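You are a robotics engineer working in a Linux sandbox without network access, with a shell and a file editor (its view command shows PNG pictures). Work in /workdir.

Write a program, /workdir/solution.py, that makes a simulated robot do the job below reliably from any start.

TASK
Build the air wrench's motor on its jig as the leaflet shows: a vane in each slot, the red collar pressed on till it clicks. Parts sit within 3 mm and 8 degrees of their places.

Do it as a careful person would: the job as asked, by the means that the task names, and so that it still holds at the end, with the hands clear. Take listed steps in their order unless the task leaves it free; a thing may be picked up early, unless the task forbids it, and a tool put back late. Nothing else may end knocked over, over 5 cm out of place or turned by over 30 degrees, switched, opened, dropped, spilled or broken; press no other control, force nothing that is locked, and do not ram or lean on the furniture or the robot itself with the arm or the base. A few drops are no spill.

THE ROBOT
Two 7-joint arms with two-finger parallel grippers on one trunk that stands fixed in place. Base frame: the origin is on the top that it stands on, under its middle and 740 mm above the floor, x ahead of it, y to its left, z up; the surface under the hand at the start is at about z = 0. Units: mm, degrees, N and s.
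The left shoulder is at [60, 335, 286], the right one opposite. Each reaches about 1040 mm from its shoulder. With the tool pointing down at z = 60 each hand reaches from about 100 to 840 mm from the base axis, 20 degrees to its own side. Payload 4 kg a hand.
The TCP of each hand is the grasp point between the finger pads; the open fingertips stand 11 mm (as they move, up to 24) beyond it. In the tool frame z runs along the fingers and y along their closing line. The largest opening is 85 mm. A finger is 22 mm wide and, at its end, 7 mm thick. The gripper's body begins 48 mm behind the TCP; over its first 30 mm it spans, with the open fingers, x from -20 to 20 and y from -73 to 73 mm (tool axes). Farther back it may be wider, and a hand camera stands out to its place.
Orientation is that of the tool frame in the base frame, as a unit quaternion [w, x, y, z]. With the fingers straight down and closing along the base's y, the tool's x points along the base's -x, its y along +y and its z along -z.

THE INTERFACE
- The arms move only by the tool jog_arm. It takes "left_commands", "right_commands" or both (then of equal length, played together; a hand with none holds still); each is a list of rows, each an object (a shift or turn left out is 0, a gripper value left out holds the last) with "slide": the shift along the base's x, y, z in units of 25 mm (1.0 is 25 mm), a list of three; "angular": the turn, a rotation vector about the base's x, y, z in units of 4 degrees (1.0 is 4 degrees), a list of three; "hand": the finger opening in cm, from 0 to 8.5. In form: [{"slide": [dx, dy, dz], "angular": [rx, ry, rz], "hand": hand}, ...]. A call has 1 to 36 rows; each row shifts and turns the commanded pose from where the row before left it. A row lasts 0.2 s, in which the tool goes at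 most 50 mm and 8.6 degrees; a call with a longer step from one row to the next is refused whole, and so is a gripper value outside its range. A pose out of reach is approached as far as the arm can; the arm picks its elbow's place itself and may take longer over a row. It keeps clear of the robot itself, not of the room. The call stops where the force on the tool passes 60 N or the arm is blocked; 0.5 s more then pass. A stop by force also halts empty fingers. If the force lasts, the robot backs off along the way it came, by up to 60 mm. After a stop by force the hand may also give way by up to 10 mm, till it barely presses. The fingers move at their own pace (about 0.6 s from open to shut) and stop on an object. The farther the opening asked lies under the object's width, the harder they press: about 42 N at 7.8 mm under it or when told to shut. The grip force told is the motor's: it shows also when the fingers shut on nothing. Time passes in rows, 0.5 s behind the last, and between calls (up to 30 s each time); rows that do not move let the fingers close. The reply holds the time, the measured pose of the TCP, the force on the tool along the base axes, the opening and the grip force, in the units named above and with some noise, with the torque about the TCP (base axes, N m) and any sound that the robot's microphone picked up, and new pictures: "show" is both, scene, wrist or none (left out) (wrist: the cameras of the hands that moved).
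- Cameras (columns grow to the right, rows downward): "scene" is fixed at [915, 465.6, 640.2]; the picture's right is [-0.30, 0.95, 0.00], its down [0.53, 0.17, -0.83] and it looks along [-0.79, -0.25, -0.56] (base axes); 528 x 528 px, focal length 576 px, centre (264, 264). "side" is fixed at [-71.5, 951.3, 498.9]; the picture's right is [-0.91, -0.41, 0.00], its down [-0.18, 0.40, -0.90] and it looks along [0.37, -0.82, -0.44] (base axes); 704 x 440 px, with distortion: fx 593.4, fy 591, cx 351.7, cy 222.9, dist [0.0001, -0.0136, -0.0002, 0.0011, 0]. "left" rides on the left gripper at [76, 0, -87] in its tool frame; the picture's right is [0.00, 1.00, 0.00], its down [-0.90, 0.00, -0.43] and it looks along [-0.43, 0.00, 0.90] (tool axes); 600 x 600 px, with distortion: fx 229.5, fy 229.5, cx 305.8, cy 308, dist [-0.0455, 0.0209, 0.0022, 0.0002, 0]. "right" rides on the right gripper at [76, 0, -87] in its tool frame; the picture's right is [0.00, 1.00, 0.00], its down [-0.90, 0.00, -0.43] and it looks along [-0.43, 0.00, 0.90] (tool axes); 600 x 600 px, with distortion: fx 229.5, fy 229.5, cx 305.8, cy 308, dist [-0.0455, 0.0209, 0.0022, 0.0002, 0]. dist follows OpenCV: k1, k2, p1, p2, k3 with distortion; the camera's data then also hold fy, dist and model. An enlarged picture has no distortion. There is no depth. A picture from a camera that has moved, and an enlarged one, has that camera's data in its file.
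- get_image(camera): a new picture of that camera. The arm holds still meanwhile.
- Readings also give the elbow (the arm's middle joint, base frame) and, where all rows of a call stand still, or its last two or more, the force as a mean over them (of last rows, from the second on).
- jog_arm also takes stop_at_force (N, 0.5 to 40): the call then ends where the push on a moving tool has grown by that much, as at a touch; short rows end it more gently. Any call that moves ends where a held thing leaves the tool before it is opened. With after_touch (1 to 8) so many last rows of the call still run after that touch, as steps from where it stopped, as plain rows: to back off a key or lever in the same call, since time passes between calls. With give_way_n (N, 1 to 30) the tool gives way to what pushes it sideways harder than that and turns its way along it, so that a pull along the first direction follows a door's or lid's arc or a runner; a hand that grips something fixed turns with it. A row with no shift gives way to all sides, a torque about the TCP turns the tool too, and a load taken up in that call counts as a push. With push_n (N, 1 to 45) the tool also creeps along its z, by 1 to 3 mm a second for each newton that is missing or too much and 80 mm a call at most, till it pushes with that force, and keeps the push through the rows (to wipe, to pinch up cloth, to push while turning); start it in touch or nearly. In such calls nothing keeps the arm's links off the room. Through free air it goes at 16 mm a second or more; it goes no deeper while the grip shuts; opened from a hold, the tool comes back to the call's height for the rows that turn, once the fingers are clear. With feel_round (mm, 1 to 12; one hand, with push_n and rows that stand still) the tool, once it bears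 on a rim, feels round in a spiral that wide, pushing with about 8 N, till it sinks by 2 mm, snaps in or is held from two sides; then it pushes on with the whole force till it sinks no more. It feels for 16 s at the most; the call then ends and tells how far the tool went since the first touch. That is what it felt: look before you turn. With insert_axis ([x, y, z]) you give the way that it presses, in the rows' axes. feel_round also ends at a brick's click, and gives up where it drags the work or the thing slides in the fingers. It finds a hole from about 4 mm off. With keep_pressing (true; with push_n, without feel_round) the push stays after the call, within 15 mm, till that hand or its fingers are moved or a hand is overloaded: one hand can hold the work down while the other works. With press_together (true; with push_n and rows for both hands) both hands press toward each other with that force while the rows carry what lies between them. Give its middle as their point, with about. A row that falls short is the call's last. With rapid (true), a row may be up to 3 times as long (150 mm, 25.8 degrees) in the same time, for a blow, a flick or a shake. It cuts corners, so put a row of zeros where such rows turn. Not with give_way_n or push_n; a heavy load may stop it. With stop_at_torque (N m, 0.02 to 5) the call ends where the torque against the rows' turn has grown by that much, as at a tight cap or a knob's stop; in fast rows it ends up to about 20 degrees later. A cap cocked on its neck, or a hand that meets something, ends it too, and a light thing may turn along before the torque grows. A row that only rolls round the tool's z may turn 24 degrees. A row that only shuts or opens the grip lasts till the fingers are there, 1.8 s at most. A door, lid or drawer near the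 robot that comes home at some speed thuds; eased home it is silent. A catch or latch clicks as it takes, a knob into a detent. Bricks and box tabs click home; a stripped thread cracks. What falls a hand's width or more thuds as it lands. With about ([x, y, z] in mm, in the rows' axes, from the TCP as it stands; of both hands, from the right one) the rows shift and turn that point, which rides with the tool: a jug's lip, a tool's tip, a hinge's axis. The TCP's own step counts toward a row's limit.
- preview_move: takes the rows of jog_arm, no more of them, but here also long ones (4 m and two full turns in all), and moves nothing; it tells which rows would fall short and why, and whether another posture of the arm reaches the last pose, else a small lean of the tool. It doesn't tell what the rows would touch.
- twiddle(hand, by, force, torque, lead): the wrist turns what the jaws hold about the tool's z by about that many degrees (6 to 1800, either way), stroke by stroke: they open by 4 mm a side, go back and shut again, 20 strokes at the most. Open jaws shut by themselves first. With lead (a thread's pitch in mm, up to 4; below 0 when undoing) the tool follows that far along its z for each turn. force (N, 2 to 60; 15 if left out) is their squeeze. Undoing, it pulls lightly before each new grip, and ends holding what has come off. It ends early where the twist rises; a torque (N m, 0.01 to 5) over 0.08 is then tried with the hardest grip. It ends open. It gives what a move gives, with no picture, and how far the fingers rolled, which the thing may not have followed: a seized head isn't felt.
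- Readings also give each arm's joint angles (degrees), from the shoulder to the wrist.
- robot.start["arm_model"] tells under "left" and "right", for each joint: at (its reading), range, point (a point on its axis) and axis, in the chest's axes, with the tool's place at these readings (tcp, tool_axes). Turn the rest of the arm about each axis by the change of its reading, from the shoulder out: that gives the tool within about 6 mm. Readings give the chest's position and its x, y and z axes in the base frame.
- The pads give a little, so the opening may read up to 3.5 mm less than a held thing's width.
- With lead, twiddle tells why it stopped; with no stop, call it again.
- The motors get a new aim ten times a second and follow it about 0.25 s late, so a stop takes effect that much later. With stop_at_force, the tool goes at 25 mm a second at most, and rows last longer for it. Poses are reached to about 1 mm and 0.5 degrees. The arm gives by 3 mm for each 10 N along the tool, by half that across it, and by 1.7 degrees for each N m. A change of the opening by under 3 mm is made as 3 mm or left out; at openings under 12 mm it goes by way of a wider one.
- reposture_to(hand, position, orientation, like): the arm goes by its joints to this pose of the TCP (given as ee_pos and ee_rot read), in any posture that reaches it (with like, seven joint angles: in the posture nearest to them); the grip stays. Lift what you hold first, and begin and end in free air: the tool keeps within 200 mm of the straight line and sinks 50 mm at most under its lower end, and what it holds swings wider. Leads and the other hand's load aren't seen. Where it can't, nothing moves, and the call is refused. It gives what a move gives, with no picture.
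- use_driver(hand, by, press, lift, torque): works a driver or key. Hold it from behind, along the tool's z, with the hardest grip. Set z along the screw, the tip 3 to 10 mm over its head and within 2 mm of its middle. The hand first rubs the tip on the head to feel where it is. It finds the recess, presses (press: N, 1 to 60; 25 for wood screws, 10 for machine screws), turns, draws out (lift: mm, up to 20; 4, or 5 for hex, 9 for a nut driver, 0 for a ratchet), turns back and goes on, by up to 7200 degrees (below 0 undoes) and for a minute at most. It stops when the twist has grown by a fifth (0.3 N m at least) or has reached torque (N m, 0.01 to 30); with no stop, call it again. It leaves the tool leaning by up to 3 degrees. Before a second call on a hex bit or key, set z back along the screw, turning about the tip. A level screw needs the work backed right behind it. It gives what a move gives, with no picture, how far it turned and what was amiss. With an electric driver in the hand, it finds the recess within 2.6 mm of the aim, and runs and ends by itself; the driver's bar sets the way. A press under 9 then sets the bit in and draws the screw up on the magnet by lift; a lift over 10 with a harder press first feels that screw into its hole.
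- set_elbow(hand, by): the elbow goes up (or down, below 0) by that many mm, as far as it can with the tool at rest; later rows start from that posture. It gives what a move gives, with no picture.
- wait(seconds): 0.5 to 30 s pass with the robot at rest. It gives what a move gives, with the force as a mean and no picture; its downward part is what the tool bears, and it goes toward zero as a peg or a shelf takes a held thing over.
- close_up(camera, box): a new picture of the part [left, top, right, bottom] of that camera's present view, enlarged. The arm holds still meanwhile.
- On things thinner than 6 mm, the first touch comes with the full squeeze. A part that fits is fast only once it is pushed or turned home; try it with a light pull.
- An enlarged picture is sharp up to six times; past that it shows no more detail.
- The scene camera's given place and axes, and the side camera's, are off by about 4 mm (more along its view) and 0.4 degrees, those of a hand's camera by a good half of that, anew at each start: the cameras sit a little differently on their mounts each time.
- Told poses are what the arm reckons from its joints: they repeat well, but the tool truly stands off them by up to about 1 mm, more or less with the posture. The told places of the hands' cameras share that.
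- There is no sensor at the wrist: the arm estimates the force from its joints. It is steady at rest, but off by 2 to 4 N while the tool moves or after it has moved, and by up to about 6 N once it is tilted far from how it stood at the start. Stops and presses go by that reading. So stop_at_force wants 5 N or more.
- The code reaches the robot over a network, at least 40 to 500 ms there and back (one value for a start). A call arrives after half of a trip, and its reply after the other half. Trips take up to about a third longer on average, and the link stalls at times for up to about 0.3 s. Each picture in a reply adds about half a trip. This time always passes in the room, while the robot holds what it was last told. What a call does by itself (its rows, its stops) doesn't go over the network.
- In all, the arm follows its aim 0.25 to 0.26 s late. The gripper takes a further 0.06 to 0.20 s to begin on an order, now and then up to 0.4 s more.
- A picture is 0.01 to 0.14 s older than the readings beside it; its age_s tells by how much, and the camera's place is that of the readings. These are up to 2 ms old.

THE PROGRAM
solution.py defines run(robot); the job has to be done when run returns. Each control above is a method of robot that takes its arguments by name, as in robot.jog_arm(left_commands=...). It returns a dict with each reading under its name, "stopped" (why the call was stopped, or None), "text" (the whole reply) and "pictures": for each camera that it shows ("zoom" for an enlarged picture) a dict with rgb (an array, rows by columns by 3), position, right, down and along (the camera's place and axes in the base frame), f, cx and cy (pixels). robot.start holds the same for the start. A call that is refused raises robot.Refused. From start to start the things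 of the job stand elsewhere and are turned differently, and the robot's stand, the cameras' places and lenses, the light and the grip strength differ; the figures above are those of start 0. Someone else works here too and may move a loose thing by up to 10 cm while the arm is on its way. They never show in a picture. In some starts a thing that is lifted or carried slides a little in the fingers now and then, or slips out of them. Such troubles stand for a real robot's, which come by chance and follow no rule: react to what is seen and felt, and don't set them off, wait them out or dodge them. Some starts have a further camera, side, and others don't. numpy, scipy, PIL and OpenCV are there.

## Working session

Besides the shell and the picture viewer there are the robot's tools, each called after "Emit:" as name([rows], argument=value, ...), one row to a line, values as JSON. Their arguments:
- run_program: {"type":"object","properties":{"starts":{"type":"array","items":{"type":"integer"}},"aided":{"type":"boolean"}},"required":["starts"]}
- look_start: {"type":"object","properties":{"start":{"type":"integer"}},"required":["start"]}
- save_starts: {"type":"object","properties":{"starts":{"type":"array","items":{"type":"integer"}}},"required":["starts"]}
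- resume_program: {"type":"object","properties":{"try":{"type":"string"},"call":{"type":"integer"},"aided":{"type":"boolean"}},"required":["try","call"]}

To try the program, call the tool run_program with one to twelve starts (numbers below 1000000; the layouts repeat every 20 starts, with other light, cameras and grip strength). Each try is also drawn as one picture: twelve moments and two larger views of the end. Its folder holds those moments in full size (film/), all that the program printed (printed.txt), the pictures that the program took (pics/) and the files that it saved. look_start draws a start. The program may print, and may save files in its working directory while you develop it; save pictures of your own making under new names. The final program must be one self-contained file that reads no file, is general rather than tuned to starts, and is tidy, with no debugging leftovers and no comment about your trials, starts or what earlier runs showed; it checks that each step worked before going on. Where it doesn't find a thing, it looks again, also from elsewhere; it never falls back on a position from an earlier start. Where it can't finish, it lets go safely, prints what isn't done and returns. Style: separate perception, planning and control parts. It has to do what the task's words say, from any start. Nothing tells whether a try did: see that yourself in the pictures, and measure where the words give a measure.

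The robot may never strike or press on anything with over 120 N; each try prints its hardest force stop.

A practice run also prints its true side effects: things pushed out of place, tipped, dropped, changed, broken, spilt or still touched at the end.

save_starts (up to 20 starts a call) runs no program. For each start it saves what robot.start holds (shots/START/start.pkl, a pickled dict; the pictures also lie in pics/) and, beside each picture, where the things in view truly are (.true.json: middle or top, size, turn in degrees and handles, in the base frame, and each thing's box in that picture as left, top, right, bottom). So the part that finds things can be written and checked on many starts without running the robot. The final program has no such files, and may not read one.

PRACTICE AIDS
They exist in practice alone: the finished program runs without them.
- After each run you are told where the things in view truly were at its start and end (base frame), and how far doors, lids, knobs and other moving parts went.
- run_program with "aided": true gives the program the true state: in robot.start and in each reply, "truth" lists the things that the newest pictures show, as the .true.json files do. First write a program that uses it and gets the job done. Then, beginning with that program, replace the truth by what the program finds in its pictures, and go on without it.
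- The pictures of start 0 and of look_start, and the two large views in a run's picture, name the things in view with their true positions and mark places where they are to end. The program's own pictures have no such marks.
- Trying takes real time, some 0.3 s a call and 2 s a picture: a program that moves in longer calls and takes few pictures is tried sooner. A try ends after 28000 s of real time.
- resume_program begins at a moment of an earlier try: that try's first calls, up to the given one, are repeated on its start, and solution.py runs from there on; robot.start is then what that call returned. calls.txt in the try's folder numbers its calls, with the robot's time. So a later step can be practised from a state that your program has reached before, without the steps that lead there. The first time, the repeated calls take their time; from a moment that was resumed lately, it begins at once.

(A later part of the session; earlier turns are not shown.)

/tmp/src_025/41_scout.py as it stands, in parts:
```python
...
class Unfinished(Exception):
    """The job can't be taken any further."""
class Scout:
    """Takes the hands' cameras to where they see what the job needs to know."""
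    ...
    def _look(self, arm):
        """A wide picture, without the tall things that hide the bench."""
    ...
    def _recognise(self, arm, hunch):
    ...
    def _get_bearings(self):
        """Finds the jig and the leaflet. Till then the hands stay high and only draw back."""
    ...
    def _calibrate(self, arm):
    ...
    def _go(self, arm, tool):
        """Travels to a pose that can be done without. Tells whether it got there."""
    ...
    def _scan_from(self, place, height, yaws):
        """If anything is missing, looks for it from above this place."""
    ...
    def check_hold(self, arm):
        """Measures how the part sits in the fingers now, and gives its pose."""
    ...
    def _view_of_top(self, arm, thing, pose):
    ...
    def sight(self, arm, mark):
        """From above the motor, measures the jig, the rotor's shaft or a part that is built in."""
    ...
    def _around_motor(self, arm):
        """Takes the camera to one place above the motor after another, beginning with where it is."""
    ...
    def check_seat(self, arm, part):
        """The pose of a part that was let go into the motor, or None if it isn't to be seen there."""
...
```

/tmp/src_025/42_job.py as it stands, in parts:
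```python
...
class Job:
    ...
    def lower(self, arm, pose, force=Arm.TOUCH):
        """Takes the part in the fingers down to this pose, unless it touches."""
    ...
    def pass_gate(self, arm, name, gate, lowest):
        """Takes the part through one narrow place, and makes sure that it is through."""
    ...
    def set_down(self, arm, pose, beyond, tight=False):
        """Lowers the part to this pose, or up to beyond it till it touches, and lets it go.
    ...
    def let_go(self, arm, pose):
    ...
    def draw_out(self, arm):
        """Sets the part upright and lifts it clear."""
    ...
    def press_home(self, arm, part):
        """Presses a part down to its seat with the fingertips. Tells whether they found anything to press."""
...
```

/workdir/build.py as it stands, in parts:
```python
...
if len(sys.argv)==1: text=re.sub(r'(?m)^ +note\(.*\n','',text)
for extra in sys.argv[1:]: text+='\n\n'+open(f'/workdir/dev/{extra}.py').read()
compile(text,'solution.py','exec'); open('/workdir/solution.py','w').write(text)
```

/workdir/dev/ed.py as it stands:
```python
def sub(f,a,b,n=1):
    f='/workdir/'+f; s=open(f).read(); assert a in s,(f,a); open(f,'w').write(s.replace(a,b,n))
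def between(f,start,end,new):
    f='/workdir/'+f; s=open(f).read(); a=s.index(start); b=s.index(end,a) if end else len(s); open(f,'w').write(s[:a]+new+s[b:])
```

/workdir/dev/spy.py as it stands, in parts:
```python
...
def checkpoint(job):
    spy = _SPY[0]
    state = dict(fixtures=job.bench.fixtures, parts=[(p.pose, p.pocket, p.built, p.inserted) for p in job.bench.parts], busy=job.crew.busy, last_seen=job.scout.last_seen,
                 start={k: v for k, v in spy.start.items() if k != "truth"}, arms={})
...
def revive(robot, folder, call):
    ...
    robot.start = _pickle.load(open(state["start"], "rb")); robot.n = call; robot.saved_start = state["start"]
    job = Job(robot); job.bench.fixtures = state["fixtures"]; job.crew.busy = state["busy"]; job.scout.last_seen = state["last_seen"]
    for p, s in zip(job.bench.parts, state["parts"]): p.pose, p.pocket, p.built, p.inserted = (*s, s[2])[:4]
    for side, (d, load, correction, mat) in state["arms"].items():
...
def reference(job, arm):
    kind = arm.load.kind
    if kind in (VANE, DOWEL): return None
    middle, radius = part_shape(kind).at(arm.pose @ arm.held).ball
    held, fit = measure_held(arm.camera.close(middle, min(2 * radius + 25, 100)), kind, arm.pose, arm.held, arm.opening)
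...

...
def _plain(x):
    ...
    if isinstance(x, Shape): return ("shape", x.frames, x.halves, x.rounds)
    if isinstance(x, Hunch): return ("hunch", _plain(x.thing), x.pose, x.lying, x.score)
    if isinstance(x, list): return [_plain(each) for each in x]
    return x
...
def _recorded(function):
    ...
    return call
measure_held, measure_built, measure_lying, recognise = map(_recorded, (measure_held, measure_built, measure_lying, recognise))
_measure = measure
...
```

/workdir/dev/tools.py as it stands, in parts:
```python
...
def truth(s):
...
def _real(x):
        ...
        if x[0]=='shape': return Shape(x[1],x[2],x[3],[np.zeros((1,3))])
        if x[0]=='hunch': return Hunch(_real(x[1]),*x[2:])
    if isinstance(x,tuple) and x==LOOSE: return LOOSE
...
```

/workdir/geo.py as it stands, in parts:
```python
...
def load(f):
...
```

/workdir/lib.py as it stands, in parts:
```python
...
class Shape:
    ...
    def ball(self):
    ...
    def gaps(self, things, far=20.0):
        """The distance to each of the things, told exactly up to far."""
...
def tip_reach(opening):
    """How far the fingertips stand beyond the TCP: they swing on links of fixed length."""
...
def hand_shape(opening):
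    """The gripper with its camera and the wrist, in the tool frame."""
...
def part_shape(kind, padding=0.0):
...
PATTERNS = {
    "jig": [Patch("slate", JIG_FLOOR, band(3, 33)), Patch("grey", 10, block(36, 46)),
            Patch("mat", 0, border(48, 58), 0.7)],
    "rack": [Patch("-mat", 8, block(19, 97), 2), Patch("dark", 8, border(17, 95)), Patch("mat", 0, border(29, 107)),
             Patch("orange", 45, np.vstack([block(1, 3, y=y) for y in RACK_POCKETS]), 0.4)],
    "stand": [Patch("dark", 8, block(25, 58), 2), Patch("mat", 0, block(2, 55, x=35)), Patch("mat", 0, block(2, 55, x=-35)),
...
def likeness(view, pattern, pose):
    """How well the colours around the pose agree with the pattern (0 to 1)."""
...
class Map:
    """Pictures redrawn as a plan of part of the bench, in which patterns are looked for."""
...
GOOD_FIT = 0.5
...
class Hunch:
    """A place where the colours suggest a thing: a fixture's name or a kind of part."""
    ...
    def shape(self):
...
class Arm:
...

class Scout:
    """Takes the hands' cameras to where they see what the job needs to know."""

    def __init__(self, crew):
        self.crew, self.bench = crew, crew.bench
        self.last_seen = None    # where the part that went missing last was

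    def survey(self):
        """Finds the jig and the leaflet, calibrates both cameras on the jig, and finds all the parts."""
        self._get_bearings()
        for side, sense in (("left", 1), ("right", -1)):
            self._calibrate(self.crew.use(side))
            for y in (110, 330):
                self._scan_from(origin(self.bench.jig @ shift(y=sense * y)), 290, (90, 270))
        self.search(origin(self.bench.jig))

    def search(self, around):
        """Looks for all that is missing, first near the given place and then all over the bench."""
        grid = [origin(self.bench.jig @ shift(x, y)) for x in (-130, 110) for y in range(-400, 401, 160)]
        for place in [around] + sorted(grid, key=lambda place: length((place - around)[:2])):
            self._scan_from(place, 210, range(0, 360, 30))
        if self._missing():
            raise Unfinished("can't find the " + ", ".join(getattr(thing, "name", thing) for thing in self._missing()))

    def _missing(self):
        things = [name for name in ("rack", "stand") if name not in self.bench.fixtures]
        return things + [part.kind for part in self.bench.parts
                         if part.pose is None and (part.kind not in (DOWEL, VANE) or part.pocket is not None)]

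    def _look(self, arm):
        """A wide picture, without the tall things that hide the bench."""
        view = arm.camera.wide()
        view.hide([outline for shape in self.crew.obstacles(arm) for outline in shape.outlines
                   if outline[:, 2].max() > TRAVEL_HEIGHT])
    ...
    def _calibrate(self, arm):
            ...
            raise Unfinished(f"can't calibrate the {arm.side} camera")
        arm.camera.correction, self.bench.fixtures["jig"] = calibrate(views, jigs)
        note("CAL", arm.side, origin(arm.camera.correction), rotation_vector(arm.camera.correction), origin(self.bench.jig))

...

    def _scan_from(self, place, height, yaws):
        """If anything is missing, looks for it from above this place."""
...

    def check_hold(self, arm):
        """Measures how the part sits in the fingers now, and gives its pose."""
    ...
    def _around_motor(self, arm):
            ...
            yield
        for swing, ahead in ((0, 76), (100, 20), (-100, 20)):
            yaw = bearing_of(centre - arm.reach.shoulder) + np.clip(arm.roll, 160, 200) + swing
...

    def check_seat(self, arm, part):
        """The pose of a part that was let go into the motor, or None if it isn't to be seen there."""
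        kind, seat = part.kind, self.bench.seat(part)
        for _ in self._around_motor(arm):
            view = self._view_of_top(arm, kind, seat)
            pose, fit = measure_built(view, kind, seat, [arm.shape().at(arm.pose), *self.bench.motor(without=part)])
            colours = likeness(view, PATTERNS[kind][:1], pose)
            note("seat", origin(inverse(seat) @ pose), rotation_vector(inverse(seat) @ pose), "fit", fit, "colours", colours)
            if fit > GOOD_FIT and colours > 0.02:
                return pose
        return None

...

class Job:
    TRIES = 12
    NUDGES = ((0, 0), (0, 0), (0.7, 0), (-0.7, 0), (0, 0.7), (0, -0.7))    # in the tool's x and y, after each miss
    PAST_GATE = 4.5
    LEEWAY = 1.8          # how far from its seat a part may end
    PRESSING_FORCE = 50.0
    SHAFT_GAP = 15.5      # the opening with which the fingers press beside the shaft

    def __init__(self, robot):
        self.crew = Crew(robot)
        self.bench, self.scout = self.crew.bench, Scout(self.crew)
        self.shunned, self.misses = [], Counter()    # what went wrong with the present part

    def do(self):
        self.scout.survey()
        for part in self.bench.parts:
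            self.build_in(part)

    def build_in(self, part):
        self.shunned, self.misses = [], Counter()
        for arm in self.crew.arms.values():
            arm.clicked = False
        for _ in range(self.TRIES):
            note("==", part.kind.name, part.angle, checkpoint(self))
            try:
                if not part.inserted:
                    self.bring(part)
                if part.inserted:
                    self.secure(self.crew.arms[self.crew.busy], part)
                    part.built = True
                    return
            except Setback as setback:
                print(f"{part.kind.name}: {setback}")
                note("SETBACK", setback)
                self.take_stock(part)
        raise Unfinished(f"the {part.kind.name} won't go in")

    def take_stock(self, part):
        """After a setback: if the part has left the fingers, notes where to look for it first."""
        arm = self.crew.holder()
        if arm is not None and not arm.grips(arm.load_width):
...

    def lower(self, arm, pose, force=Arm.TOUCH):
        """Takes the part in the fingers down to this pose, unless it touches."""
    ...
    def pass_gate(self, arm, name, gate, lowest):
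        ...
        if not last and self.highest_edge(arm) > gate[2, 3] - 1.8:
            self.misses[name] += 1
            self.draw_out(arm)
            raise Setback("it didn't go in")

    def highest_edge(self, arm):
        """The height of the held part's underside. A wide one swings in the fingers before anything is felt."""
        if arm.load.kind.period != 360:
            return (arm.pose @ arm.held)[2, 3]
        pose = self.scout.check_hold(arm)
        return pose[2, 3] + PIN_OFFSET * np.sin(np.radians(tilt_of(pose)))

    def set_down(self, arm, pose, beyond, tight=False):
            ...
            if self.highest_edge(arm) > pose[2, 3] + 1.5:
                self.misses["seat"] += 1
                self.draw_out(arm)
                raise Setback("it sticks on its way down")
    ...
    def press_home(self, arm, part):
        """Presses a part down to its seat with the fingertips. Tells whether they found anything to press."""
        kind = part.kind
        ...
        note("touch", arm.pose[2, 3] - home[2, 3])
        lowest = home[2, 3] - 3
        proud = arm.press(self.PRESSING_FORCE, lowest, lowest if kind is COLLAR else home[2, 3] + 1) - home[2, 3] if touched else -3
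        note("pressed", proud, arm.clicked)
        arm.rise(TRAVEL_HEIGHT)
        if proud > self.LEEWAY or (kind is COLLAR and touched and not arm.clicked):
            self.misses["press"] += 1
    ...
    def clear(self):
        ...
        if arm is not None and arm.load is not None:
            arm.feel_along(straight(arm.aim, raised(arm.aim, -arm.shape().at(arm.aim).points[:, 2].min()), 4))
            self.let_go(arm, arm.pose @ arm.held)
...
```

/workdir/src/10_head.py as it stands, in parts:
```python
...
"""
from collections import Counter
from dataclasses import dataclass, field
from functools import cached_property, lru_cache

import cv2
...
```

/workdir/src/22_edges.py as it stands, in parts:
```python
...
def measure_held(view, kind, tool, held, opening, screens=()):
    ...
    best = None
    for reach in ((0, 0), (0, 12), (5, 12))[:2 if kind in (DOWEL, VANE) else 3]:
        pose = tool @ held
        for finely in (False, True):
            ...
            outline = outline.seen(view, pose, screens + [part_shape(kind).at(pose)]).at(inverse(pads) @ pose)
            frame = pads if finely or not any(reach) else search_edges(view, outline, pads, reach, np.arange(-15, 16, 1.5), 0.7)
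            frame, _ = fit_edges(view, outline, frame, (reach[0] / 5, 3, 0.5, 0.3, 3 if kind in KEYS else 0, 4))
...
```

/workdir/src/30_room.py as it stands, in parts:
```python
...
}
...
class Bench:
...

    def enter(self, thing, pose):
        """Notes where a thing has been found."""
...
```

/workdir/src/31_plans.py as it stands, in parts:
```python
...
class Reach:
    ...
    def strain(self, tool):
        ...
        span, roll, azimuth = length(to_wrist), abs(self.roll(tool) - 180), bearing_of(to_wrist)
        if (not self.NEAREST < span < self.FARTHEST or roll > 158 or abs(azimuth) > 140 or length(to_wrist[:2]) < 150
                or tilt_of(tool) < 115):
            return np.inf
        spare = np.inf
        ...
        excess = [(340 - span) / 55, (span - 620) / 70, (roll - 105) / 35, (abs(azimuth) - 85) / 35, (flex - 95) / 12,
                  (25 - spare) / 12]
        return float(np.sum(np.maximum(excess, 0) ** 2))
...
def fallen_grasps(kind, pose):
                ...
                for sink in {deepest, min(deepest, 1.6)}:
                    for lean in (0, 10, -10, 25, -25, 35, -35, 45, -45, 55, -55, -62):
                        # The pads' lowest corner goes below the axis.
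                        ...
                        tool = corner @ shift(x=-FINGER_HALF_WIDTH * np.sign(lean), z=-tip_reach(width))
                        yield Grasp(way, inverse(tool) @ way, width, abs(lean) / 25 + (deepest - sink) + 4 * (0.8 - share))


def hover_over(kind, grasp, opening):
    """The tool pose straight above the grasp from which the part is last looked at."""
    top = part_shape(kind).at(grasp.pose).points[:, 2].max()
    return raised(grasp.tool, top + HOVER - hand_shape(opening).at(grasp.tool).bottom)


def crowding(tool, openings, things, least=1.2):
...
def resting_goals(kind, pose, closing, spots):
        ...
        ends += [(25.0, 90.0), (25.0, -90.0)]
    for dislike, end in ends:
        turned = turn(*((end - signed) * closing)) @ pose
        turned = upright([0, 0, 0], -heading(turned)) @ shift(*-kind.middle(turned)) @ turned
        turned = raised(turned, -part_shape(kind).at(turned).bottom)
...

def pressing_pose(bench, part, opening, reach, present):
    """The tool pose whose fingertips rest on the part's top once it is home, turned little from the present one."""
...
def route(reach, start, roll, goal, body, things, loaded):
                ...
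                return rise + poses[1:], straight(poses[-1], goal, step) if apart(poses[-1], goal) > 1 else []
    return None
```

```bash
cd /workdir && cat > /tmp/e3.py <<'E'
import sys; sys.path.insert(0,'/workdir/dev')
from ed import *
f='src/31_plans.py'
sub(f,'''                        yield Grasp(way, inverse(tool) @ way, width, abs(lean) / 25 + (deepest - sink) + 4 * (0.8 - share))
''','''                        yield Grasp(way, inverse(tool) @ way, width, abs(lean) / 25 + (deepest - sink) + 4 * (0.8 - share))
    if kind in (VANE, CYLINDER) and abs(tilt_of(pose) - 90) < 20:
        # Where there is no room beside the part, its ends will do to move it.
        tips = np.maximum(kind.middle(pose) - [0, 0, 9], [-np.inf, -np.inf, 0.8])
        for yaw in bearing_of(pose[:3, 2]) + np.array([90, 270]):
            for aside in (0, 9, -9):
                tool = pointing_down(tips, yaw) @ shift(x=aside, z=-tip_reach(kind.height))
                yield Grasp(pose, inverse(tool) @ pose, kind.height, 3 + abs(aside) / 9)
''')
sub(f,'''    for dislike, end in ends:
        turned = turn(*((end - signed) * closing)) @ pose
''','''    for dislike, end in ends if abs(axis @ closing) < 0.7 else [(25.0, signed)]:
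        turned = turn(*((end - signed) * closing)) @ pose
''')

f='src/30_room.py'
sub(f,'''    def enter(self, thing, pose):''','''    def off_seat(self, part, pose):
        """How far to the side of the part's seat this pose is."""
        return length((origin(pose) - origin(self.seat(part)))[:2])

    def enter(self, thing, pose):''')

f='src/41_scout.py'
between(f,'class Scout:','    def _look(self','''class Scout:
    """Takes the hands' cameras to where they see what the job needs to know."""

    def __init__(self, crew):
        self.crew, self.bench = crew, crew.bench
        self.inspected = []    # the kinds and places that the present search has looked into

    def survey(self):
        """Finds the jig and the leaflet, calibrates both cameras on the jig, and finds all the parts."""
        self._get_bearings()
        for side, sense in (("left", 1), ("right", -1)):
            self._calibrate(self.crew.use(side))
            for y in (110, 330):
                self._scan_from(origin(self.bench.jig @ shift(y=sense * y)), [self._spot_upright], 290, (90, 270))
        self.search(origin(self.bench.jig))

    def search(self, around, fell=False):
        """Looks for all that is missing, first near the given place and then all over the bench."""
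        self.inspected = []
        if fell:
            self._scan_from(around, [self._spot_fallen])
        grid = [origin(self.bench.jig @ shift(x, y)) for x in (-130, 110) for y in range(-400, 401, 160)]
        for place in [around] + sorted(grid, key=lambda place: length((place - around)[:2])):
            self._scan_from(place, [self._spot_upright, self._spot_fallen])
        if self._missing():
            raise Unfinished("can't find the " + ", ".join(getattr(thing, "name", thing) for thing in self._missing()))

    def _missing(self):
        """The fixtures and kinds of parts that aren't found yet; the vanes and the dowel come with their fixtures."""
        fixtures = {name: kind for name, kind in (("rack", VANE), ("stand", DOWEL)) if name not in self.bench.fixtures}
        return [*fixtures] + [part.kind for part in self.bench.parts if part.pose is None and part.kind not in fixtures.values()]

''')
between(f,'    def _scan_from(self','    def check_hold(self','''    def _scan_from(self, place, spotters, height=210, yaws=range(0, 360, 30)):
        """If anything is missing, looks for it from above this place."""
        if not self._missing():
            return
        found = viewpoints(place, height, self.crew.reaches, self.bench.things(), heading(self.bench.jig) + np.array(yaws))
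        for _, side, tool in sorted(found, key=lambda each: each[0] + 3 * (each[1] != self.crew.busy))[:3]:
            arm = self.crew.use(side)
            if self._go(arm, tool):
                view = self._look(arm)
                for spot in spotters:
                    spot(arm, view)
                return

    def _spot_upright(self, arm, view):
        plan = Map([view], origin(view.pose), np.full(2, 0.8 * view.pose[2, 3]))
        found = [hunch for thing in set(self._missing()) - {DOWEL, VANE}
                 for hunch in hunches(plan, thing, self.bench.things(), heading(self.bench.jig))]
        note("hunches", [(getattr(h.thing, "name", h.thing)[:5], round(h.score, 2), *origin(h.pose)[:2].round().tolist()) for h in sorted(found, key=lambda hunch: -hunch.score) if h.score > 0.02])
        for hunch in sorted(found, key=lambda hunch: -hunch.score):
            if hunch.score > 0.06 and hunch.thing in self._missing() and hunch.shape.gaps(self.bench.things()).min() > -6:
                pose = self._recognise(arm, hunch)
                if pose is not None:
                    self.bench.enter(hunch.thing, pose)

    def _evidence(self, view, kind):
        hands = [(arm.shape().at(arm.pose), "any") for arm in self.crew.arms.values()]
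        return Evidence(view, kind, self.bench.scenery() + hands, cells=300 if view.lens is not None else 150)

    def _spot_fallen(self, arm, view):
        if any(thing in FIXTURE_SHAPES for thing in self._missing()):
            return
        suspects = [(kind, place) for kind in dict.fromkeys(self._missing()) for place in self._evidence(view, kind).suspects()[:3]]
        note("suspects", [(kind.name[:5], place.round().tolist()) for kind, place in suspects])
        for kind, place in suspects:
            if kind in self._missing() and not any(kind is other and length(place - seen) < 20 for other, seen in self.inspected):
                self.inspected.append((kind, place))
                pose = self._inspect(arm, kind, place)
                if pose is not None:
                    self.bench.enter(kind, pose)

    def _inspect(self, arm, kind, place):
        """The pose of a part that lies at this place, from three sides; None if there is no such part."""
        evidence = []
        for azimuth in heading(arm.aim) + np.array([60, 180, 300, 0, 240, 120]):
            tool = vantage(place, azimuth, arm.reach, self.crew.obstacles(arm), arm.roll) if len(evidence) < 3 else None
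            if tool is not None and self._go(arm, tool):
                evidence.append(self._evidence(arm.camera.close(place + [0, 0, 8], 2 * part_shape(kind).ball[1] + 65), kind))
        if len(evidence) < 2:
            return None
        pose, fit = find_fallen(evidence, kind, place)
        pose = settled(kind, pose, [each.view for each in evidence], self.bench.motor())
        note("inspect", kind.name, place, "->", kind.middle(pose), "axis", pose[:3, 2], "y", pose[:3, 1], "fit", fit, "true", true_offset(kind, pose, np.eye(4)))
        return pose if fit > 0.4 else None

    def confirm(self, arm, part):
        """From just above an upright part, measures where exactly it is. None if it isn't there."""
        kind = part.kind
        view = arm.camera.close(origin(part.pose @ shift(z=kind.height)), 2 * max(kind.bulk)[0] + 30)
        pose, fit = measure(view, kind, part.pose, 6, SMALL_TURNS if kind.period else (0,), [arm.shape().at(arm.pose)])
        colours = likeness(view, PATTERNS[kind][:1], pose)
        note("confirm", origin(pose), heading(pose), "was", origin(part.pose), heading(part.pose), "fit", fit, "colours", colours)
        return pose if fit > GOOD_FIT and colours > 0.02 else None

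''')
sub(f,'''        arm.camera.correction, self.bench.fixtures["jig"] = calibrate(views, jigs)
''','''        arm.camera.correction, arm.camera.jig = calibrate(views, jigs)
        self.bench.fixtures["jig"] = arm.camera.jig
''')
sub(f,'''        for swing, ahead in ((0, 76), (100, 20), (-100, 20)):''','''        for swing, ahead in ((60, 20), (-60, 20), (0, CAMERA_BEHIND)):''')
sub(f,'''    def check_seat(self, arm, part):
        """The pose of a part that was let go into the motor, or None if it isn't to be seen there."""
        kind, seat = part.kind, self.bench.seat(part)
        for _ in self._around_motor(arm):
            view = self._view_of_top(arm, kind, seat)
''','''    def check_seat(self, arm, part, fell):
        """The pose of a part that was let go or fell into the motor, or None if it isn't to be seen there."""
        kind, seat = part.kind, self.bench.seat(part)
        for _ in self._around_motor(arm):
            if kind is VANE and fell and abs(origin(inverse(seat) @ arm.pose @ arm.camera.mount)[1]) < 25:
                continue    # from in line with it, an empty slot shows the bronze plate and looks full
            view = self._view_of_top(arm, kind, seat)
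''')
sub(f,'''            if fit > GOOD_FIT and colours > 0.02:
                return pose
        return None''','''            if fit > GOOD_FIT and colours > (0.6 if kind is VANE else 0.02):
                return pose
        return None''')

f='src/22_edges.py'
sub(f,'''    for reach in ((0, 0), (0, 12), (5, 12))[:2 if kind in (DOWEL, VANE) else 3]:
''','''    swings = np.arange(-15, 16, 1.5)
    for reach, turns in (((0, 0), (0,)), ((0, 12), (0,)), ((0, 12), swings), ((5, 12), swings))[:3 if kind in (DOWEL, VANE) else 4]:
''')
sub(f,"search_edges(view, outline, pads, reach, np.arange(-15, 16, 1.5), 0.7)","search_edges(view, outline, pads, reach, turns, 0.7)")

f='src/42_job.py'
between(f,'class Job:','    def lower(self','''class Job:
    TRIES = 20
    NUDGES = ((0, 0), (0, 0), (0.7, 0), (-0.7, 0), (0, 0.7), (0, -0.7))    # in the tool's x and y, after each miss
    PAST_GATE = 4.5
    LEEWAY = 1.8          # how far from its seat a part may end
    PRESSING_FORCE = 50.0
    SHAFT_GAP = 15.5      # the opening with which the fingers press beside the shaft

    def __init__(self, robot):
        self.crew = Crew(robot)
        self.bench, self.scout = self.crew.bench, Scout(self.crew)
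        # What went wrong with the present part: bad tool poses, counts of mishaps, and where it was lost.
        self.shunned, self.misses, self.last_seen = [], Counter(), None

    def do(self):
        self.scout.survey()
        for part in self.bench.parts:
            self.build_in(part)

    def build_in(self, part):
        self.shunned, self.misses = [], Counter()
        for arm in self.crew.arms.values():
            arm.clicked = False
        for _ in range(self.TRIES):
            note("==", part.kind.name, part.angle, checkpoint(self))
            try:
                if part.pose is None:
                    self.find(part)
                if not part.inserted:
                    self.bring(part)
                if part.inserted:
                    self.secure(self.crew.arms[self.crew.busy], part)
                    part.built = True
                    return
            except Setback as setback:
                print(f"{part.kind.name}: {setback}")
                note("SETBACK", setback)
                self.take_stock(part)
        raise Unfinished(f"the {part.kind.name} won't go in")

    def lose(self, part, where):
        part.pose, part.inserted, self.last_seen = None, False, origin(where)
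        self.misses["lost"] += 1

    def find(self, part):
        """Looks for a part that is lost. A push fit may turn out to be started in its seat."""
        self.scout.search(self.last_seen, fell=self.misses["slip"] > 0 or self.misses["lost"] > 1)
        part.inserted = (part.kind.pressed and not part.fallen and self.bench.off_seat(part, part.pose) < 2.5
                         and part.pose[2, 3] < mouth_of(part.kind) - 2)

    def take_stock(self, part):
        """After a setback: if the part has left the fingers, makes out where to look for it first."""
        arm = self.crew.holder()
        if arm is None or arm.grips(arm.load_width):
            return
        where, arm.load = arm.pose @ arm.held, None
        self.misses["slip"] += 1
        if self.bench.off_seat(part, where) < 5 and not part.kind.pressed:
            part.pose, part.inserted = where, True
        elif part.fallen or apart(where, part.pose) > 30:
            self.lose(part, where)
        arm.grip(arm.load_width + RELEASE_GAP)

    @contextmanager
    def making_for(self, arm, tool):
        """If the moves in this block don't get through, the tool pose isn't planned for again."""
        try:
            yield
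        except Setback:
            if arm.load is None or arm.grips(arm.load_width):
                self.shunned.append((arm.side, tool))
            raise

    def planner(self, part, arm=None):
        reaches = self.crew.reaches if arm is None else {arm.side: arm.reach}
        return Planner(self.bench, part, reaches, self.crew.busy, self.shunned)

    def plan_onward(self, arm, to_motor):
        """The best way on for the part as it sits in the fingers, or None."""
        return self.planner(arm.load, arm).from_hand(Grasp(arm.pose @ arm.held, arm.held, round(arm.load_width)), to_motor)

    def bring(self, part):
        """Takes the part into the motor or, if it can't go there as it is held, to where it can be taken better."""
        arm = self.crew.holder() or self.take(part)
        ready = part.kind is DOWEL or not part.fallen and self.misses["gate"] % 4 < 3
        plan = self.plan_onward(arm, to_motor=True) if ready else None
        if plan is None:
            self.misses["gate"] += self.misses["gate"] % 4 == 3
            self.put_down(arm)
        else:
            self.insert(arm, plan)

    def secure(self, arm, part):
        """Presses the part home if it is a push fit, and makes sure that it sits as it should."""
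        there = not part.kind.pressed or self.press_home(arm, part)
        pose = self.scout.check_seat(arm, part, fell=self.misses["slip"] > 0) if there else None
        if pose is None:
            self.lose(part, self.bench.seat(part))
            raise Setback("it isn't in the motor")
        part.pose = pose
        if pose[2, 3] > part.kind.seat + self.LEEWAY or tilt_of(pose) > 3:
            part.inserted, part.pose = False, upright(origin(pose), heading(pose))
            raise Setback("it stands proud")

    def take(self, part):
        """Picks the part up, if possible so that it can go straight into the motor. Gives the arm that has it."""
        plan = self.planner(part).from_bench()
        if plan is None:
            self.shunned = []
            self.lose(part, part.pose)
            raise Setback("there is no way to take it")
        note("plan", plan.side, round(plan.cost, 1), "lean", round(180 - tilt_of(plan.grasp.tool)), round(180 - tilt_of(plan.place)), "width", plan.grasp.width, plan.opening, "goal", origin(plan.goal), round(tilt_of(plan.goal)))
        arm, grasp = self.crew.use(plan.side), plan.grasp
        with self.making_for(arm, grasp.tool):
            self.crew.travel(arm, hover_over(part.kind, grasp, plan.opening), plan.opening)
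            lift = straight(arm.aim, raised(grasp.tool, TRAVEL_HEIGHT + 5), 35)
            if not (self.crew.could_carry(arm, part, plan) if part.fallen else arm.can_follow(lift)):
                raise Setback("the arm couldn't carry it from there")
        if not part.fallen:
            grasp = replace(grasp, pose=self.scout.confirm(arm, part))
            if grasp.pose is None:
                self.lose(part, part.pose)
                raise Setback("it isn't where it was")
        part.pose = grasp.pose
        with self.making_for(arm, grasp.tool):
            self.close_on(arm, part, grasp, plan.opening)
        arm.load, arm.held, arm.load_width = part, grasp.held.copy(), grasp.width
        arm.held[[0, 2], 3] = (inverse(arm.pose) @ part.pose)[[0, 2], 3]
        note("ref", reference(self, arm))
        arm.rise(arm.shape().at(arm.aim).bottom + 20)
        return arm

    def close_on(self, arm, part, grasp, opening):
        """Comes down around the part and shuts the fingers. Just above the bench they feel for it first."""
        tool, spare = grasp.tool, hand_shape(opening).at(grasp.tool).bottom
        lowest = raised(tool, -1.5 - spare if spare < 1.2 else 0)
        arm.glide(raised(hover_over(part.kind, grasp, opening), 6 - HOVER))
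        if not arm.feel_along(straight(arm.aim, raised(tool, 3), 4) + straight(raised(tool, 3), lowest, 1)) or spare < 1.2:
            note("touch at", arm.pose[2, 3] - tool[2, 3])
            if arm.pose[2, 3] > tool[2, 3] + 1.5:
                arm.rise(arm.shape().at(arm.aim).bottom + 20)
                self.lose(part, part.pose)
                raise Setback("the fingers met something on their way down")
            arm.jog([raised(arm.pose, 0.8)])
        arm.grip(0)
        if not arm.grips(grasp.width):
            arm.grip(opening)
            self.lose(part, part.pose)
            raise Setback("the fingers didn't close on it")

    def put_down(self, arm):
        """Puts the part on a free spot of the bench, upright if possible, to be taken anew."""
        part, plan = arm.load, self.plan_onward(arm, to_motor=False)
        if plan is None:
            raise Unfinished(f"there is no place to put the {part.kind.name} down")
        note("put down", origin(plan.goal), round(tilt_of(plan.goal)), "lean", round(180 - tilt_of(plan.place)))
        with self.making_for(arm, plan.place):
            self.crew.travel(arm, raised(plan.place, 14))
        self.lower(arm, raised(plan.goal, -5))
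        note("lowered", origin(arm.pose @ arm.held), origin(plan.goal))
        self.let_go(arm, upright(origin(plan.goal), heading(plan.goal)))
        if tilt_of(plan.goal) > 3:
            self.lose(part, plan.goal)

    def insert(self, arm, plan):
        """Takes the part in the fingers down into the motor and lets it go."""
        part, kind = arm.load, arm.load.kind
        with self.making_for(arm, plan.place):
            self.crew.travel(arm, lookout(self.bench, arm.reach, kind, plan.goal, arm.held))
        self.scout.check_hold(arm)
        plan = self.plan_onward(arm, to_motor=True)
        if plan is None:
            raise Setback("it has slid too far in the fingers")
        goal = plan.goal
        way = gates(self.bench, part, goal, {mark: self.scout.sight(arm, mark) for mark in MARKS[kind]})
        arm.glide(raised(way[0], (arm.aim @ arm.held)[2, 3] - way[0][2, 3]) @ inverse(arm.held), 20)
        for number, gate in enumerate(way):
            self.pass_gate(arm, number, gate, goal[2, 3])
        last = raised(way[-1], goal[2, 3] - way[-1][2, 3])
        self.set_down(arm, last, 1.5 if goal[2, 3] < kind.seat + 1 else 0.0, tight=kind.pressed)
        part.inserted = True

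''')
sub(f,'''            self.misses[name] += 1
            self.draw_out(arm)
''','''            self.misses.update([name, "gate"])
            self.draw_out(arm)
''')
sub(f,'''                self.misses["seat"] += 1
''','''                self.misses["gate"] += 1
''')
sub(f,'''        if arm.load.kind.period != 360:
            return''','''        if arm.load.kind.period != 360 and not arm.load.fallen:
            return''')
sub(f,'''        return pose[2, 3] + PIN_OFFSET * np.sin(np.radians(tilt_of(pose)))''','''        return pose[2, 3] + min(PIN_OFFSET, arm.load.kind.width / 2) * np.sin(np.radians(tilt_of(pose)))''')
sub(f,'''        """Presses a part down to its seat with the fingertips. Tells whether they found anything to press."""''','''        """Presses a part down to its seat with the fingertips. Tells whether they found it started there."""''')
sub(f,'''        lowest = home[2, 3] - 3
        proud = arm.press(self.PRESSING_FORCE, lowest, lowest if kind is COLLAR else home[2, 3] + 1) - home[2, 3] if touched else -3
''','''        started = touched and kind.seat + arm.pose[2, 3] - home[2, 3] < mouth_of(kind) - 0.7
        lowest = home[2, 3] - 3
        proud = arm.press(self.PRESSING_FORCE, lowest, lowest if kind is COLLAR else home[2, 3] + 1) - home[2, 3] if started else -3
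''')
sub(f,"(kind is COLLAR and touched and not arm.clicked)","(kind is COLLAR and started and not arm.clicked)")
sub(f,"-arm.shape().at(arm.aim).points[:, 2].min()), 4))","-arm.shape().at(arm.aim).bottom), 4))")
f='src/10_head.py'
sub(f,"from collections import Counter\nfrom dataclasses import dataclass, field\n","from collections import Counter\nfrom contextlib import contextmanager\nfrom dataclasses import dataclass, replace\n")
f='src/31_plans.py'
sub(f,'''def pressing_pose(''','''def mouth_of(kind):
    """The height at which a push fit's underside meets its hole or its shaft."""
    return JIG_FLOOR if kind is DOWEL else ROTOR.top


def pressing_pose(''')

f='dev/spy.py'
sub(f,"(p.pose, p.pocket, p.built, p.inserted)","(p.pose, None, p.built, p.inserted)")
sub(f,"last_seen=job.scout.last_seen,","last_seen=job.last_seen, misses=job.misses,")
sub(f,'job.scout.last_seen = state["last_seen"]','job.last_seen = state["last_seen"]; job.old_misses = state.get("misses")')
sub(f,"p.pose, p.pocket, p.built, p.inserted = (*s, s[2])[:4]","p.pose, _, p.built, p.inserted = (*s, s[2])[:4]")
sub(f,"x.pose, x.lying, x.score)","x.pose, x.score)")
sub(f,"    if isinstance(x, list): return [_plain(each) for each in x]","    if isinstance(x, Evidence): return ('evidence', _plain(x.view), _plain(x.kind), [(_plain(s), c) for s, c in x.scenery], len(x.votes))\n    if isinstance(x, list): return [_plain(each) for each in x]")
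sub(f,"measure_held, measure_built, measure_lying, recognise = map(_recorded, (measure_held, measure_built, measure_lying, recognise))",'''measure_held, measure_built, find_fallen, recognise = map(_recorded, (measure_held, measure_built, find_fallen, recognise))
_ev_init, _ev_suspects = Evidence.__init__, Evidence.suspects
def _einit(self, view, kind, scenery, cells=150):
    _ev_init(self, view, kind, scenery, cells); self.scenery = scenery
def suspects(evidence, kind): return _ev_suspects(evidence)
suspects = _recorded(suspects)
Evidence.__init__, Evidence.suspects = _einit, lambda self: suspects(self, self.kind)''')
sub(f,"    if kind in (VANE, DOWEL): return None\n","    return None\n")
f='dev/tools.py'
sub(f,"        if x[0]=='hunch': return Hunch(_real(x[1]),*x[2:])","        if x[0]=='hunch': return Hunch(_real(x[1]),x[2],x[-1])\n        if x[0]=='evidence': return Evidence(_real(x[1]),_real(x[2]),[(_real(s),c) for s,c in x[3]],x[4])")
E
python3 /tmp/e3.py && python3 build.py spy && grep -n "field(" src/*.py | head; python3 -m pyflakes lib.py 2>&1 | head; cat /tmp/p1.py
```

```text
src/22_edges.py:132:def edge_field(view, sigma):
src/22_edges.py:145:    edges = edge_field(view, max(1.0, 0.6 * step * outline.scale(view, pose)))
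python3.13: No module named pyflakes
import sys; sys.path.insert(0,'/workdir/dev')
from tools import *
N={DOWEL:'long dowel',BRONZE:'bronze end plate',ROTOR:'slotted rotor',CYLINDER:'motor cylinder',ALLOY:'alloy end plate',BEARING:'rotor bearing',COLLAR:'snap collar'}
reaches={'left':Reach([60,330,286]),'right':Reach([60,-330,286])}
def bench_of(s):
    T,jig=truth(s); b=Bench([r.shoulder for r in reaches.values()])
    L=T['leaflet']
    b.fixtures=dict(jig=jig,rack=jig@shift(-45,-195),stand=jig@shift(70,180),leaflet=upright([*L['centre'][:2],0],L['yaw']+90)@shift(-96.5))
    k=0
    for p in b.parts:
        if p.kind is VANE: p.pose=jig@shift(-45,-120-30*k,8)@turn(z=90); k+=1
        else:
            t=T[N[p.kind]]; p.pose=upright([*t['centre'][:2],8 if p.kind is DOWEL else 0],t['yaw']+90)
    return b
if __name__=='__main__':
  for s in map(int,sys.argv[1:]):
    b=bench_of(s); side=None; out=[]; t0=time.time()
    for p in b.parts:
        R=transfers(b,p,seat_goals(b,p),reaches,side)
        if not R: out.append(f'{p.kind.name[:4]}:NONE')
        else:
            t=R[0]; side=t.side; pick=p.pose@t.grasp; place=t.goal@t.grasp
            body=hand_shape(p.kind.width)+part_shape(p.kind).at(inverse(t.grasp))
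            r=route(reaches[side],pick,reaches[side].roll(pick),raised(place,60),body,b.things(p),35)
            out.append(f"{p.kind.name[:4]}:{side[0]}{t.cost:.0f}"+(f"/l{180-tilt_of(t.grasp):.0f}" if tilt_of(t.grasp)<179 else '')+('^' if t.goal[2,3]>70 and p.kind is VANE else '')+('' if r else '/NOROUTE'))
        p.pose=b.seat(p); p.built=True
    print(s,' '.join(out),f'{time.time()-t0:.0f}s',flush=True)
```

```bash
cd /workdir && cat > /tmp/e4.py <<'E'
import sys; sys.path.insert(0,'/workdir/dev')
from ed import *
f='src/42_job.py'
sub(f,"round(arm.load_width)), to_motor)","arm.load_width), to_motor)")
sub(f,'''        ready = part.kind is DOWEL or not part.fallen and self.misses["gate"] % 4 < 3
''','''        ready = part.kind is DOWEL or (not part.fallen and self.misses["gate"] < 3)
''')
sub(f,'''            self.misses["gate"] += self.misses["gate"] % 4 == 3
            self.put_down(arm)
''','''            self.put_down(arm)
            self.misses["gate"] = 0
''')
between(f,'    def close_on(self','        arm.grip(0)','''    def close_on(self, arm, part, grasp, opening):
        """Comes down around the part and shuts the fingers. For a thin one they first feel for the bench."""
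        tool = grasp.tool
        thin = grasp.width < 10 and hand_shape(grasp.width).at(tool).bottom < 1.2
        arm.glide(raised(hover_over(part.kind, grasp, opening), 6 - HOVER))
        if not arm.feel_along(straight(arm.aim, raised(tool, 3), 4) + straight(raised(tool, 3), raised(tool, -4 * thin), 1)) or thin:
            note("touch at", arm.pose[2, 3] - tool[2, 3])
            if arm.pose[2, 3] > tool[2, 3] + 1.5 - thin:
                self.lose(part, part.pose)
                raise Setback("the fingers met something on their way down")
            arm.jog([raised(arm.pose, 0.8)])
''')
E
python3 /tmp/e4.py && python3 build.py spy && cat > dev/plan_test.py <<'E'
import sys; sys.path.insert(0,'/workdir/dev')
from tools import *
N={DOWEL:'long dowel',BRONZE:'bronze end plate',ROTOR:'slotted rotor',CYLINDER:'motor cylinder',ALLOY:'alloy end plate',BEARING:'rotor bearing',COLLAR:'snap collar'}
reaches={'left':Reach([60,330,286]),'right':Reach([60,-330,286])}
def bench_of(s):
    T,jig=truth(s); b=Bench([r.shoulder for r in reaches.values()])
    L=T['leaflet']
    b.fixtures=dict(jig=jig,leaflet=upright([*L['centre'][:2],0],L['yaw']+90)@shift(-96.5))
    b.enter('rack',jig@shift(-45,-195)); b.enter('stand',jig@shift(70,180))
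    for p in b.parts:
        if p.kind not in (VANE,DOWEL):
            t=T[N[p.kind]]; p.pose=upright([*t['centre'][:2],0],t['yaw']+90)
            if t['tilt']>45: p.pose=upright([*t['centre'][:2],16.5],t['yaw'])@turn(y=90)@shift(z=-40)
    return b
def text(b,p,t):
    if t is None: return 'NONE'
    body=hand_shape(t.grasp.width)+part_shape(p.kind).at(t.grasp.held); r=reaches[t.side]
    ok=route(r,raised(t.grasp.tool,20),r.roll(t.grasp.tool),raised(t.place,14),body,b.things(p),True)
    return f"{t.side[0]}{t.cost:.0f}"+(f"/l{180-tilt_of(t.grasp.tool):.0f},{180-tilt_of(t.place):.0f}" if tilt_of(t.grasp.tool)<179 else '')+('B' if t.goal[2,3]<13 or tilt_of(t.goal)>3 else '')+(f"t{tilt_of(t.goal):.0f}" if tilt_of(t.goal)>3 else '')+('^' if t.goal[2,3]>70 and p.kind is VANE else '')+('e' if t.grasp.width==p.kind.height else '')+('' if ok else '/NOROUTE')
if __name__=='__main__':
  mode=sys.argv[1]
  for s in map(int,sys.argv[2:]):
    b=bench_of(s); side=None; out=[]; t0=time.time(); rng=np.random.default_rng(s)
    for p in b.parts:
        if mode=='plain':
            t=Planner(b,p,reaches,side,[]).from_bench(); out.append(p.kind.name[:4]+':'+text(b,p,t)); side=t.side if t else side
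        elif p.kind.name.startswith(mode) and p.angle in (0,30):
            home=p.pose
            for k in range(10):
                while True:
                    at=origin(blend(home,b.jig,rng.random()))+rng.normal(size=3)*25
                    pose=upright([*at[:2],0],rng.uniform(0,360))@turn(y=180 if p.kind.flat and k%2 else 90)@turn(z=90*(p.kind is VANE and k%3>0))@shift(z=-p.kind.height/2)
                    p.pose=raised(pose,-part_shape(p.kind).at(pose).bottom)
                    if part_shape(p.kind).at(p.pose).gaps(b.things(p)).min()>0: break
                t=Planner(b,p,reaches,side,[]).from_bench(); out.append(text(b,p,t)+(f'(gap{part_shape(p.kind).at(p.pose).gaps(b.things(p)).min():.0f})' if t is None else ''))
        p.pose=b.seat(p); p.built=True
    print(s,' '.join(out),f'{time.time()-t0:.0f}s',flush=True)
E
(python3 dev/plan_test.py plain $(seq 0 2 19) > /tmp/a.txt 2>&1 &  python3 dev/plan_test.py plain $(seq 1 2 19) > /tmp/b.txt 2>&1; wait; cat /tmp/a.txt /tmp/b.txt | sort -n)
```

```text
0 dowe:l3 bron:l17 roto:l1 cyli:l4 vane:l25 vane:l25 vane:l9 vane:l9 vane:r9 vane:r8 allo:r4 bear:r15/l20,20 coll:r8 5s
1 dowe:l2 bron:r12 roto:l11/l10,10 cyli:l3 vane:l24 vane:l24 vane:r8 vane:r9 vane:r6 vane:r8 allo:l6 bear:l4 coll:l14/l10,10 5s
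2 dowe:l2 bron:l18/l10,10 roto:r14/l20,20 cyli:r3 vane:r23 vane:r23 vane:r6 vane:r9 vane:r6 vane:r8 allo:r4 bear:r4 coll:r5 5s
3 dowe:r2 bron:l12 roto:l0 cyli:r9 vane:r24 vane:r25 vane:l12 vane:l8 vane:l9 vane:l7 allo:r8 bear:r4 coll:r21/l30,30 5s
4 dowe:r2 bron:r16/l20,20 roto:r0 cyli:r12/l10,10 vane:r23 vane:r23 vane:r7 vane:l11 vane:l11 vane:l8 allo:l5 bear:l4 coll:l6 5s
5 dowe:r2 bron:l20/l20,20 roto:l0 cyli:r11/l10,10 vane:r24 vane:r25 vane:l12 vane:l8 vane:l9 vane:l7 allo:l6 bear:l4 coll:l5 5s
6 dowe:r2 bron:r13 roto:r0 cyli:r4 vane:r24 vane:r25 vane:l12 vane:l8 vane:l9 vane:l7 allo:l6 bear:l4 coll:l6 6s
7 dowe:l2 bron:r18/l20,20 roto:r0 cyli:r3 vane:r23 vane:r23 vane:r6 vane:r9 vane:r6 vane:r8 allo:r4 bear:r7 coll:r5 5s
8 dowe:l3 bron:l21/l30,30 roto:l1 cyli:l4 vane:l25 vane:l25 vane:l9 vane:l9 vane:r9 vane:r8 allo:r5 bear:r14/l20,20 coll:r6 5s
9 dowe:r2 bron:r16/l20,20 roto:r0 cyli:r5 vane:r24 vane:r25 vane:l12 vane:l8 vane:l9 vane:l7 allo:l9 bear:l4 coll:l5 5s
10 dowe:l2 bron:r15 roto:l4 cyli:l3 vane:l24 vane:l24 vane:r8 vane:r9 vane:r6 vane:r8 allo:r6 bear:r16/l20,20/NOROUTE coll:r5 6s
11 dowe:l2 bron:l21/l30,30B roto:l2 cyli:l3 vane:l24 vane:l24 vane:r8 vane:r9 vane:r6 vane:r8 allo:r4 bear:r5 coll:l7 5s
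12 dowe:l2 bron:l10 roto:l0 cyli:l5 vane:r26 vane:r24 vane:r7 vane:r8 vane:r9 vane:r7 allo:r4 bear:l7 coll:l13/l10,10 6s
13 dowe:l2 bron:r12 roto:l10/l10,10 cyli:l5 vane:l24 vane:l24 vane:r8 vane:r9 vane:r6 vane:r8 allo:r4 bear:r4 coll:r7 5s
14 dowe:r2 bron:r10 roto:r7/l10,10 cyli:r2 vane:r24 vane:r25 vane:l12 vane:l8 vane:l9 vane:l7 allo:l7 bear:l12/l10,10 coll:r7 5s
15 dowe:r2 bron:r16/l20,20 roto:r3 cyli:r4 vane:r24 vane:r25 vane:l12 vane:l8 vane:l9 vane:l7 allo:l4 bear:l14/l10,10 coll:l7 5s
16 dowe:r2 bron:l27/l30,30B roto:r3 cyli:r4 vane:r24 vane:r25 vane:l12 vane:l8 vane:l9 vane:l7 allo:l15/l10,10/NOROUTE bear:l11/l10,10 coll:l6 5s
17 dowe:r2 bron:r10 roto:r2 cyli:r9/l10,10 vane:r24 vane:r25 vane:l12 vane:l8 vane:l9 vane:l7 allo:l18/l20,20 bear:l4 coll:l6 6s
18 dowe:l2 bron:r12 roto:l8/l25,65B cyli:r18/l20,20 vane:r23 vane:r23 vane:r6 vane:r9 vane:r6 vane:r8 allo:r11/l10,10 bear:r4 coll:r5 6s
19 dowe:r2 bron:r16/l20,20 roto:r0 cyli:r19/l20,20 vane:r24 vane:r25 vane:l12 vane:l8 vane:l9 vane:l7 allo:l4 bear:l4 coll:l14/l10,10 6s
```

```bash
cd /workdir && cat > /tmp/e5.py <<'E'
import sys; sys.path.insert(0,'/workdir/dev')
from ed import *
f='src/31_plans.py'
sub(f,"width, abs(lean) / 25 + (deepest - sink) + 4 * (0.8 - share))","width, (deepest - sink) + 4 * (0.8 - share))")
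sub(f,"        if (not self.NEAREST < span < self.FARTHEST or roll > 158 or abs(azimuth) > 140 or length(to_wrist[:2]) < 150\n                or tilt_of(tool) < 115):\n","        lean = 180 - tilt_of(tool)\n        if not self.NEAREST < span < self.FARTHEST or roll > 158 or abs(azimuth) > 140 or length(to_wrist[:2]) < 150 or lean > 66:\n")
sub(f,"(25 - spare) / 12]","(25 - spare) / 12, (lean - 35) / 15]")
sub(f,"-55, -62):","-55, -65):")
E
python3 /tmp/e5.py && python3 build.py spy && cat > /tmp/t.py <<'E'
import sys; sys.path.insert(0,'/workdir/dev')
from plan_test import *
for s,kind in ((10,BEARING),(16,ALLOY)):
    b=bench_of(s)
    for p in b.parts:
        if p.kind is kind: break
        p.pose=b.seat(p); p.built=True
    t=Planner(b,p,reaches,'r',[]).from_bench(); r=reaches[t.side]
    body=hand_shape(t.grasp.width)+part_shape(p.kind).at(t.grasp.held)
    print(s,t.side,origin(t.grasp.tool),heading(t.grasp.tool),heading(t.place),r.roll(t.grasp.tool),r.roll(t.place))
    for dz in (0,20,60,128,190,260): print(dz,body.at(raised(t.grasp.tool,dz)).gaps(b.things(p))[:5])
E
python3 /tmp/t.py; (python3 dev/plan_test.py vane 0 1 3 4 12 > /tmp/a.txt 2>&1 &  python3 dev/plan_test.py dowel 0 1 3 4 12 > /tmp/b.txt 2>&1; wait; cat /tmp/a.txt /tmp/b.txt)
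```

```text
10 left [ 84.15 -83.38  29.04] -10.0 45.0 63.43876641486423 61.73106217227766
0 [ 8.58 20.   20.   20.   20.  ]
20 [ 8.58 20.   20.   20.   20.  ]
60 [ 8.58 20.   20.   20.   20.  ]
128 [18.31 20.   20.   20.   20.  ]
190 [18.31 20.   20.   20.   20.  ]
260 [18.31 20.   20.   20.   20.  ]
16 right [108.42  42.4   23.74] -167.00000000000006 -30.00000000000003 117.6887084398713 261.05812752505454
0 [ 4.37 20.   20.   20.   20.  ]
20 [ 9.74 20.   20.   20.   20.  ]
60 [ 9.69 20.   20.   20.   20.  ]
128 [20. 20. 20. 20. 20.]
190 [20. 20. 20. 20. 20.]
260 [20. 20. 20. 20. 20.]
0 r30/l25,25Bt90 r36Bt90e r6/l35,55B r32/l10,10Bt90 l12/l35,55B r10/l25,65B r15/l45,45B r30/l25,25Bt90 r29/l25,25Bt90 r5/l45,45B 11s
1 l13/l35,55B l30/l25,25Bt90 l47Bt90e l30/l10,10Bt90 l35Bt90e l9/l35,55B l30/l10,10Bt90 r6/l45,45B r30/l10,10Bt90 r14/l25,65B 11s
3 l29/l10,10Bt90 l30/l10,10Bt90 l31/l10,10Bt90 l35/l25,25Bt90 l32Bt90 l29Bt90 l10/l35,55B l29Bt90 r5/l45,45B r16/l45,45B 10s
4 r36/l10,10Bt90 NONE(gap17) l31/l10,10Bt90 r13/l45,45B r35Bt90e NONE(gap1) r36/l10,10Bt90 l15/l35,55B NONE(gap0) l36Bt90e 9s
12 r29/l10,10Bt90 NONE(gap2) NONE(gap1) l19/l45,45B r23/l35,55B r9/l35,55B r7/l35,55B r10/l35,55B r11/l25,65B r6/l35,55B 11s
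0 l11/l25,65 r5/l45,45 l6/l35,55 l7/l45,45 r5/l45,45 r5/l45,45 l8/l35,55 r9/l25,65 r8/l35,55 l6/l45,45 8s
1 r7/l35,55 l7/l35,55 l5/l45,45 r33/l10,10Bt90 r9/l35,55 l15/l25,65 l19/l25,65 r10/l25,65 l4/l45,45 r21/l25,65 10s
3 l6/l35,55 l4/l45,45 l4/l45,45 NONE(gap0) r11/l25,65 r11/l25,65 l7/l35,55 r6/l45,45 r5/l35,55 r6/l35,55 11s
4 r7/l35,55 r34Bt90 r33/l10,10Bt90 r6/l55,35 r6/l45,45 r14/l25,65 r9/l25,65 r11/l25,65 r19/l35,55 r8/l25,65 10s
12 r8/l35,55 r6/l35,55 l9/l35,55 l10/l35,55 l18/l35,55 l7/l35,55 l6/l35,55 l6/l35,55 r9/l25,65 NONE(gap2) 13s
```

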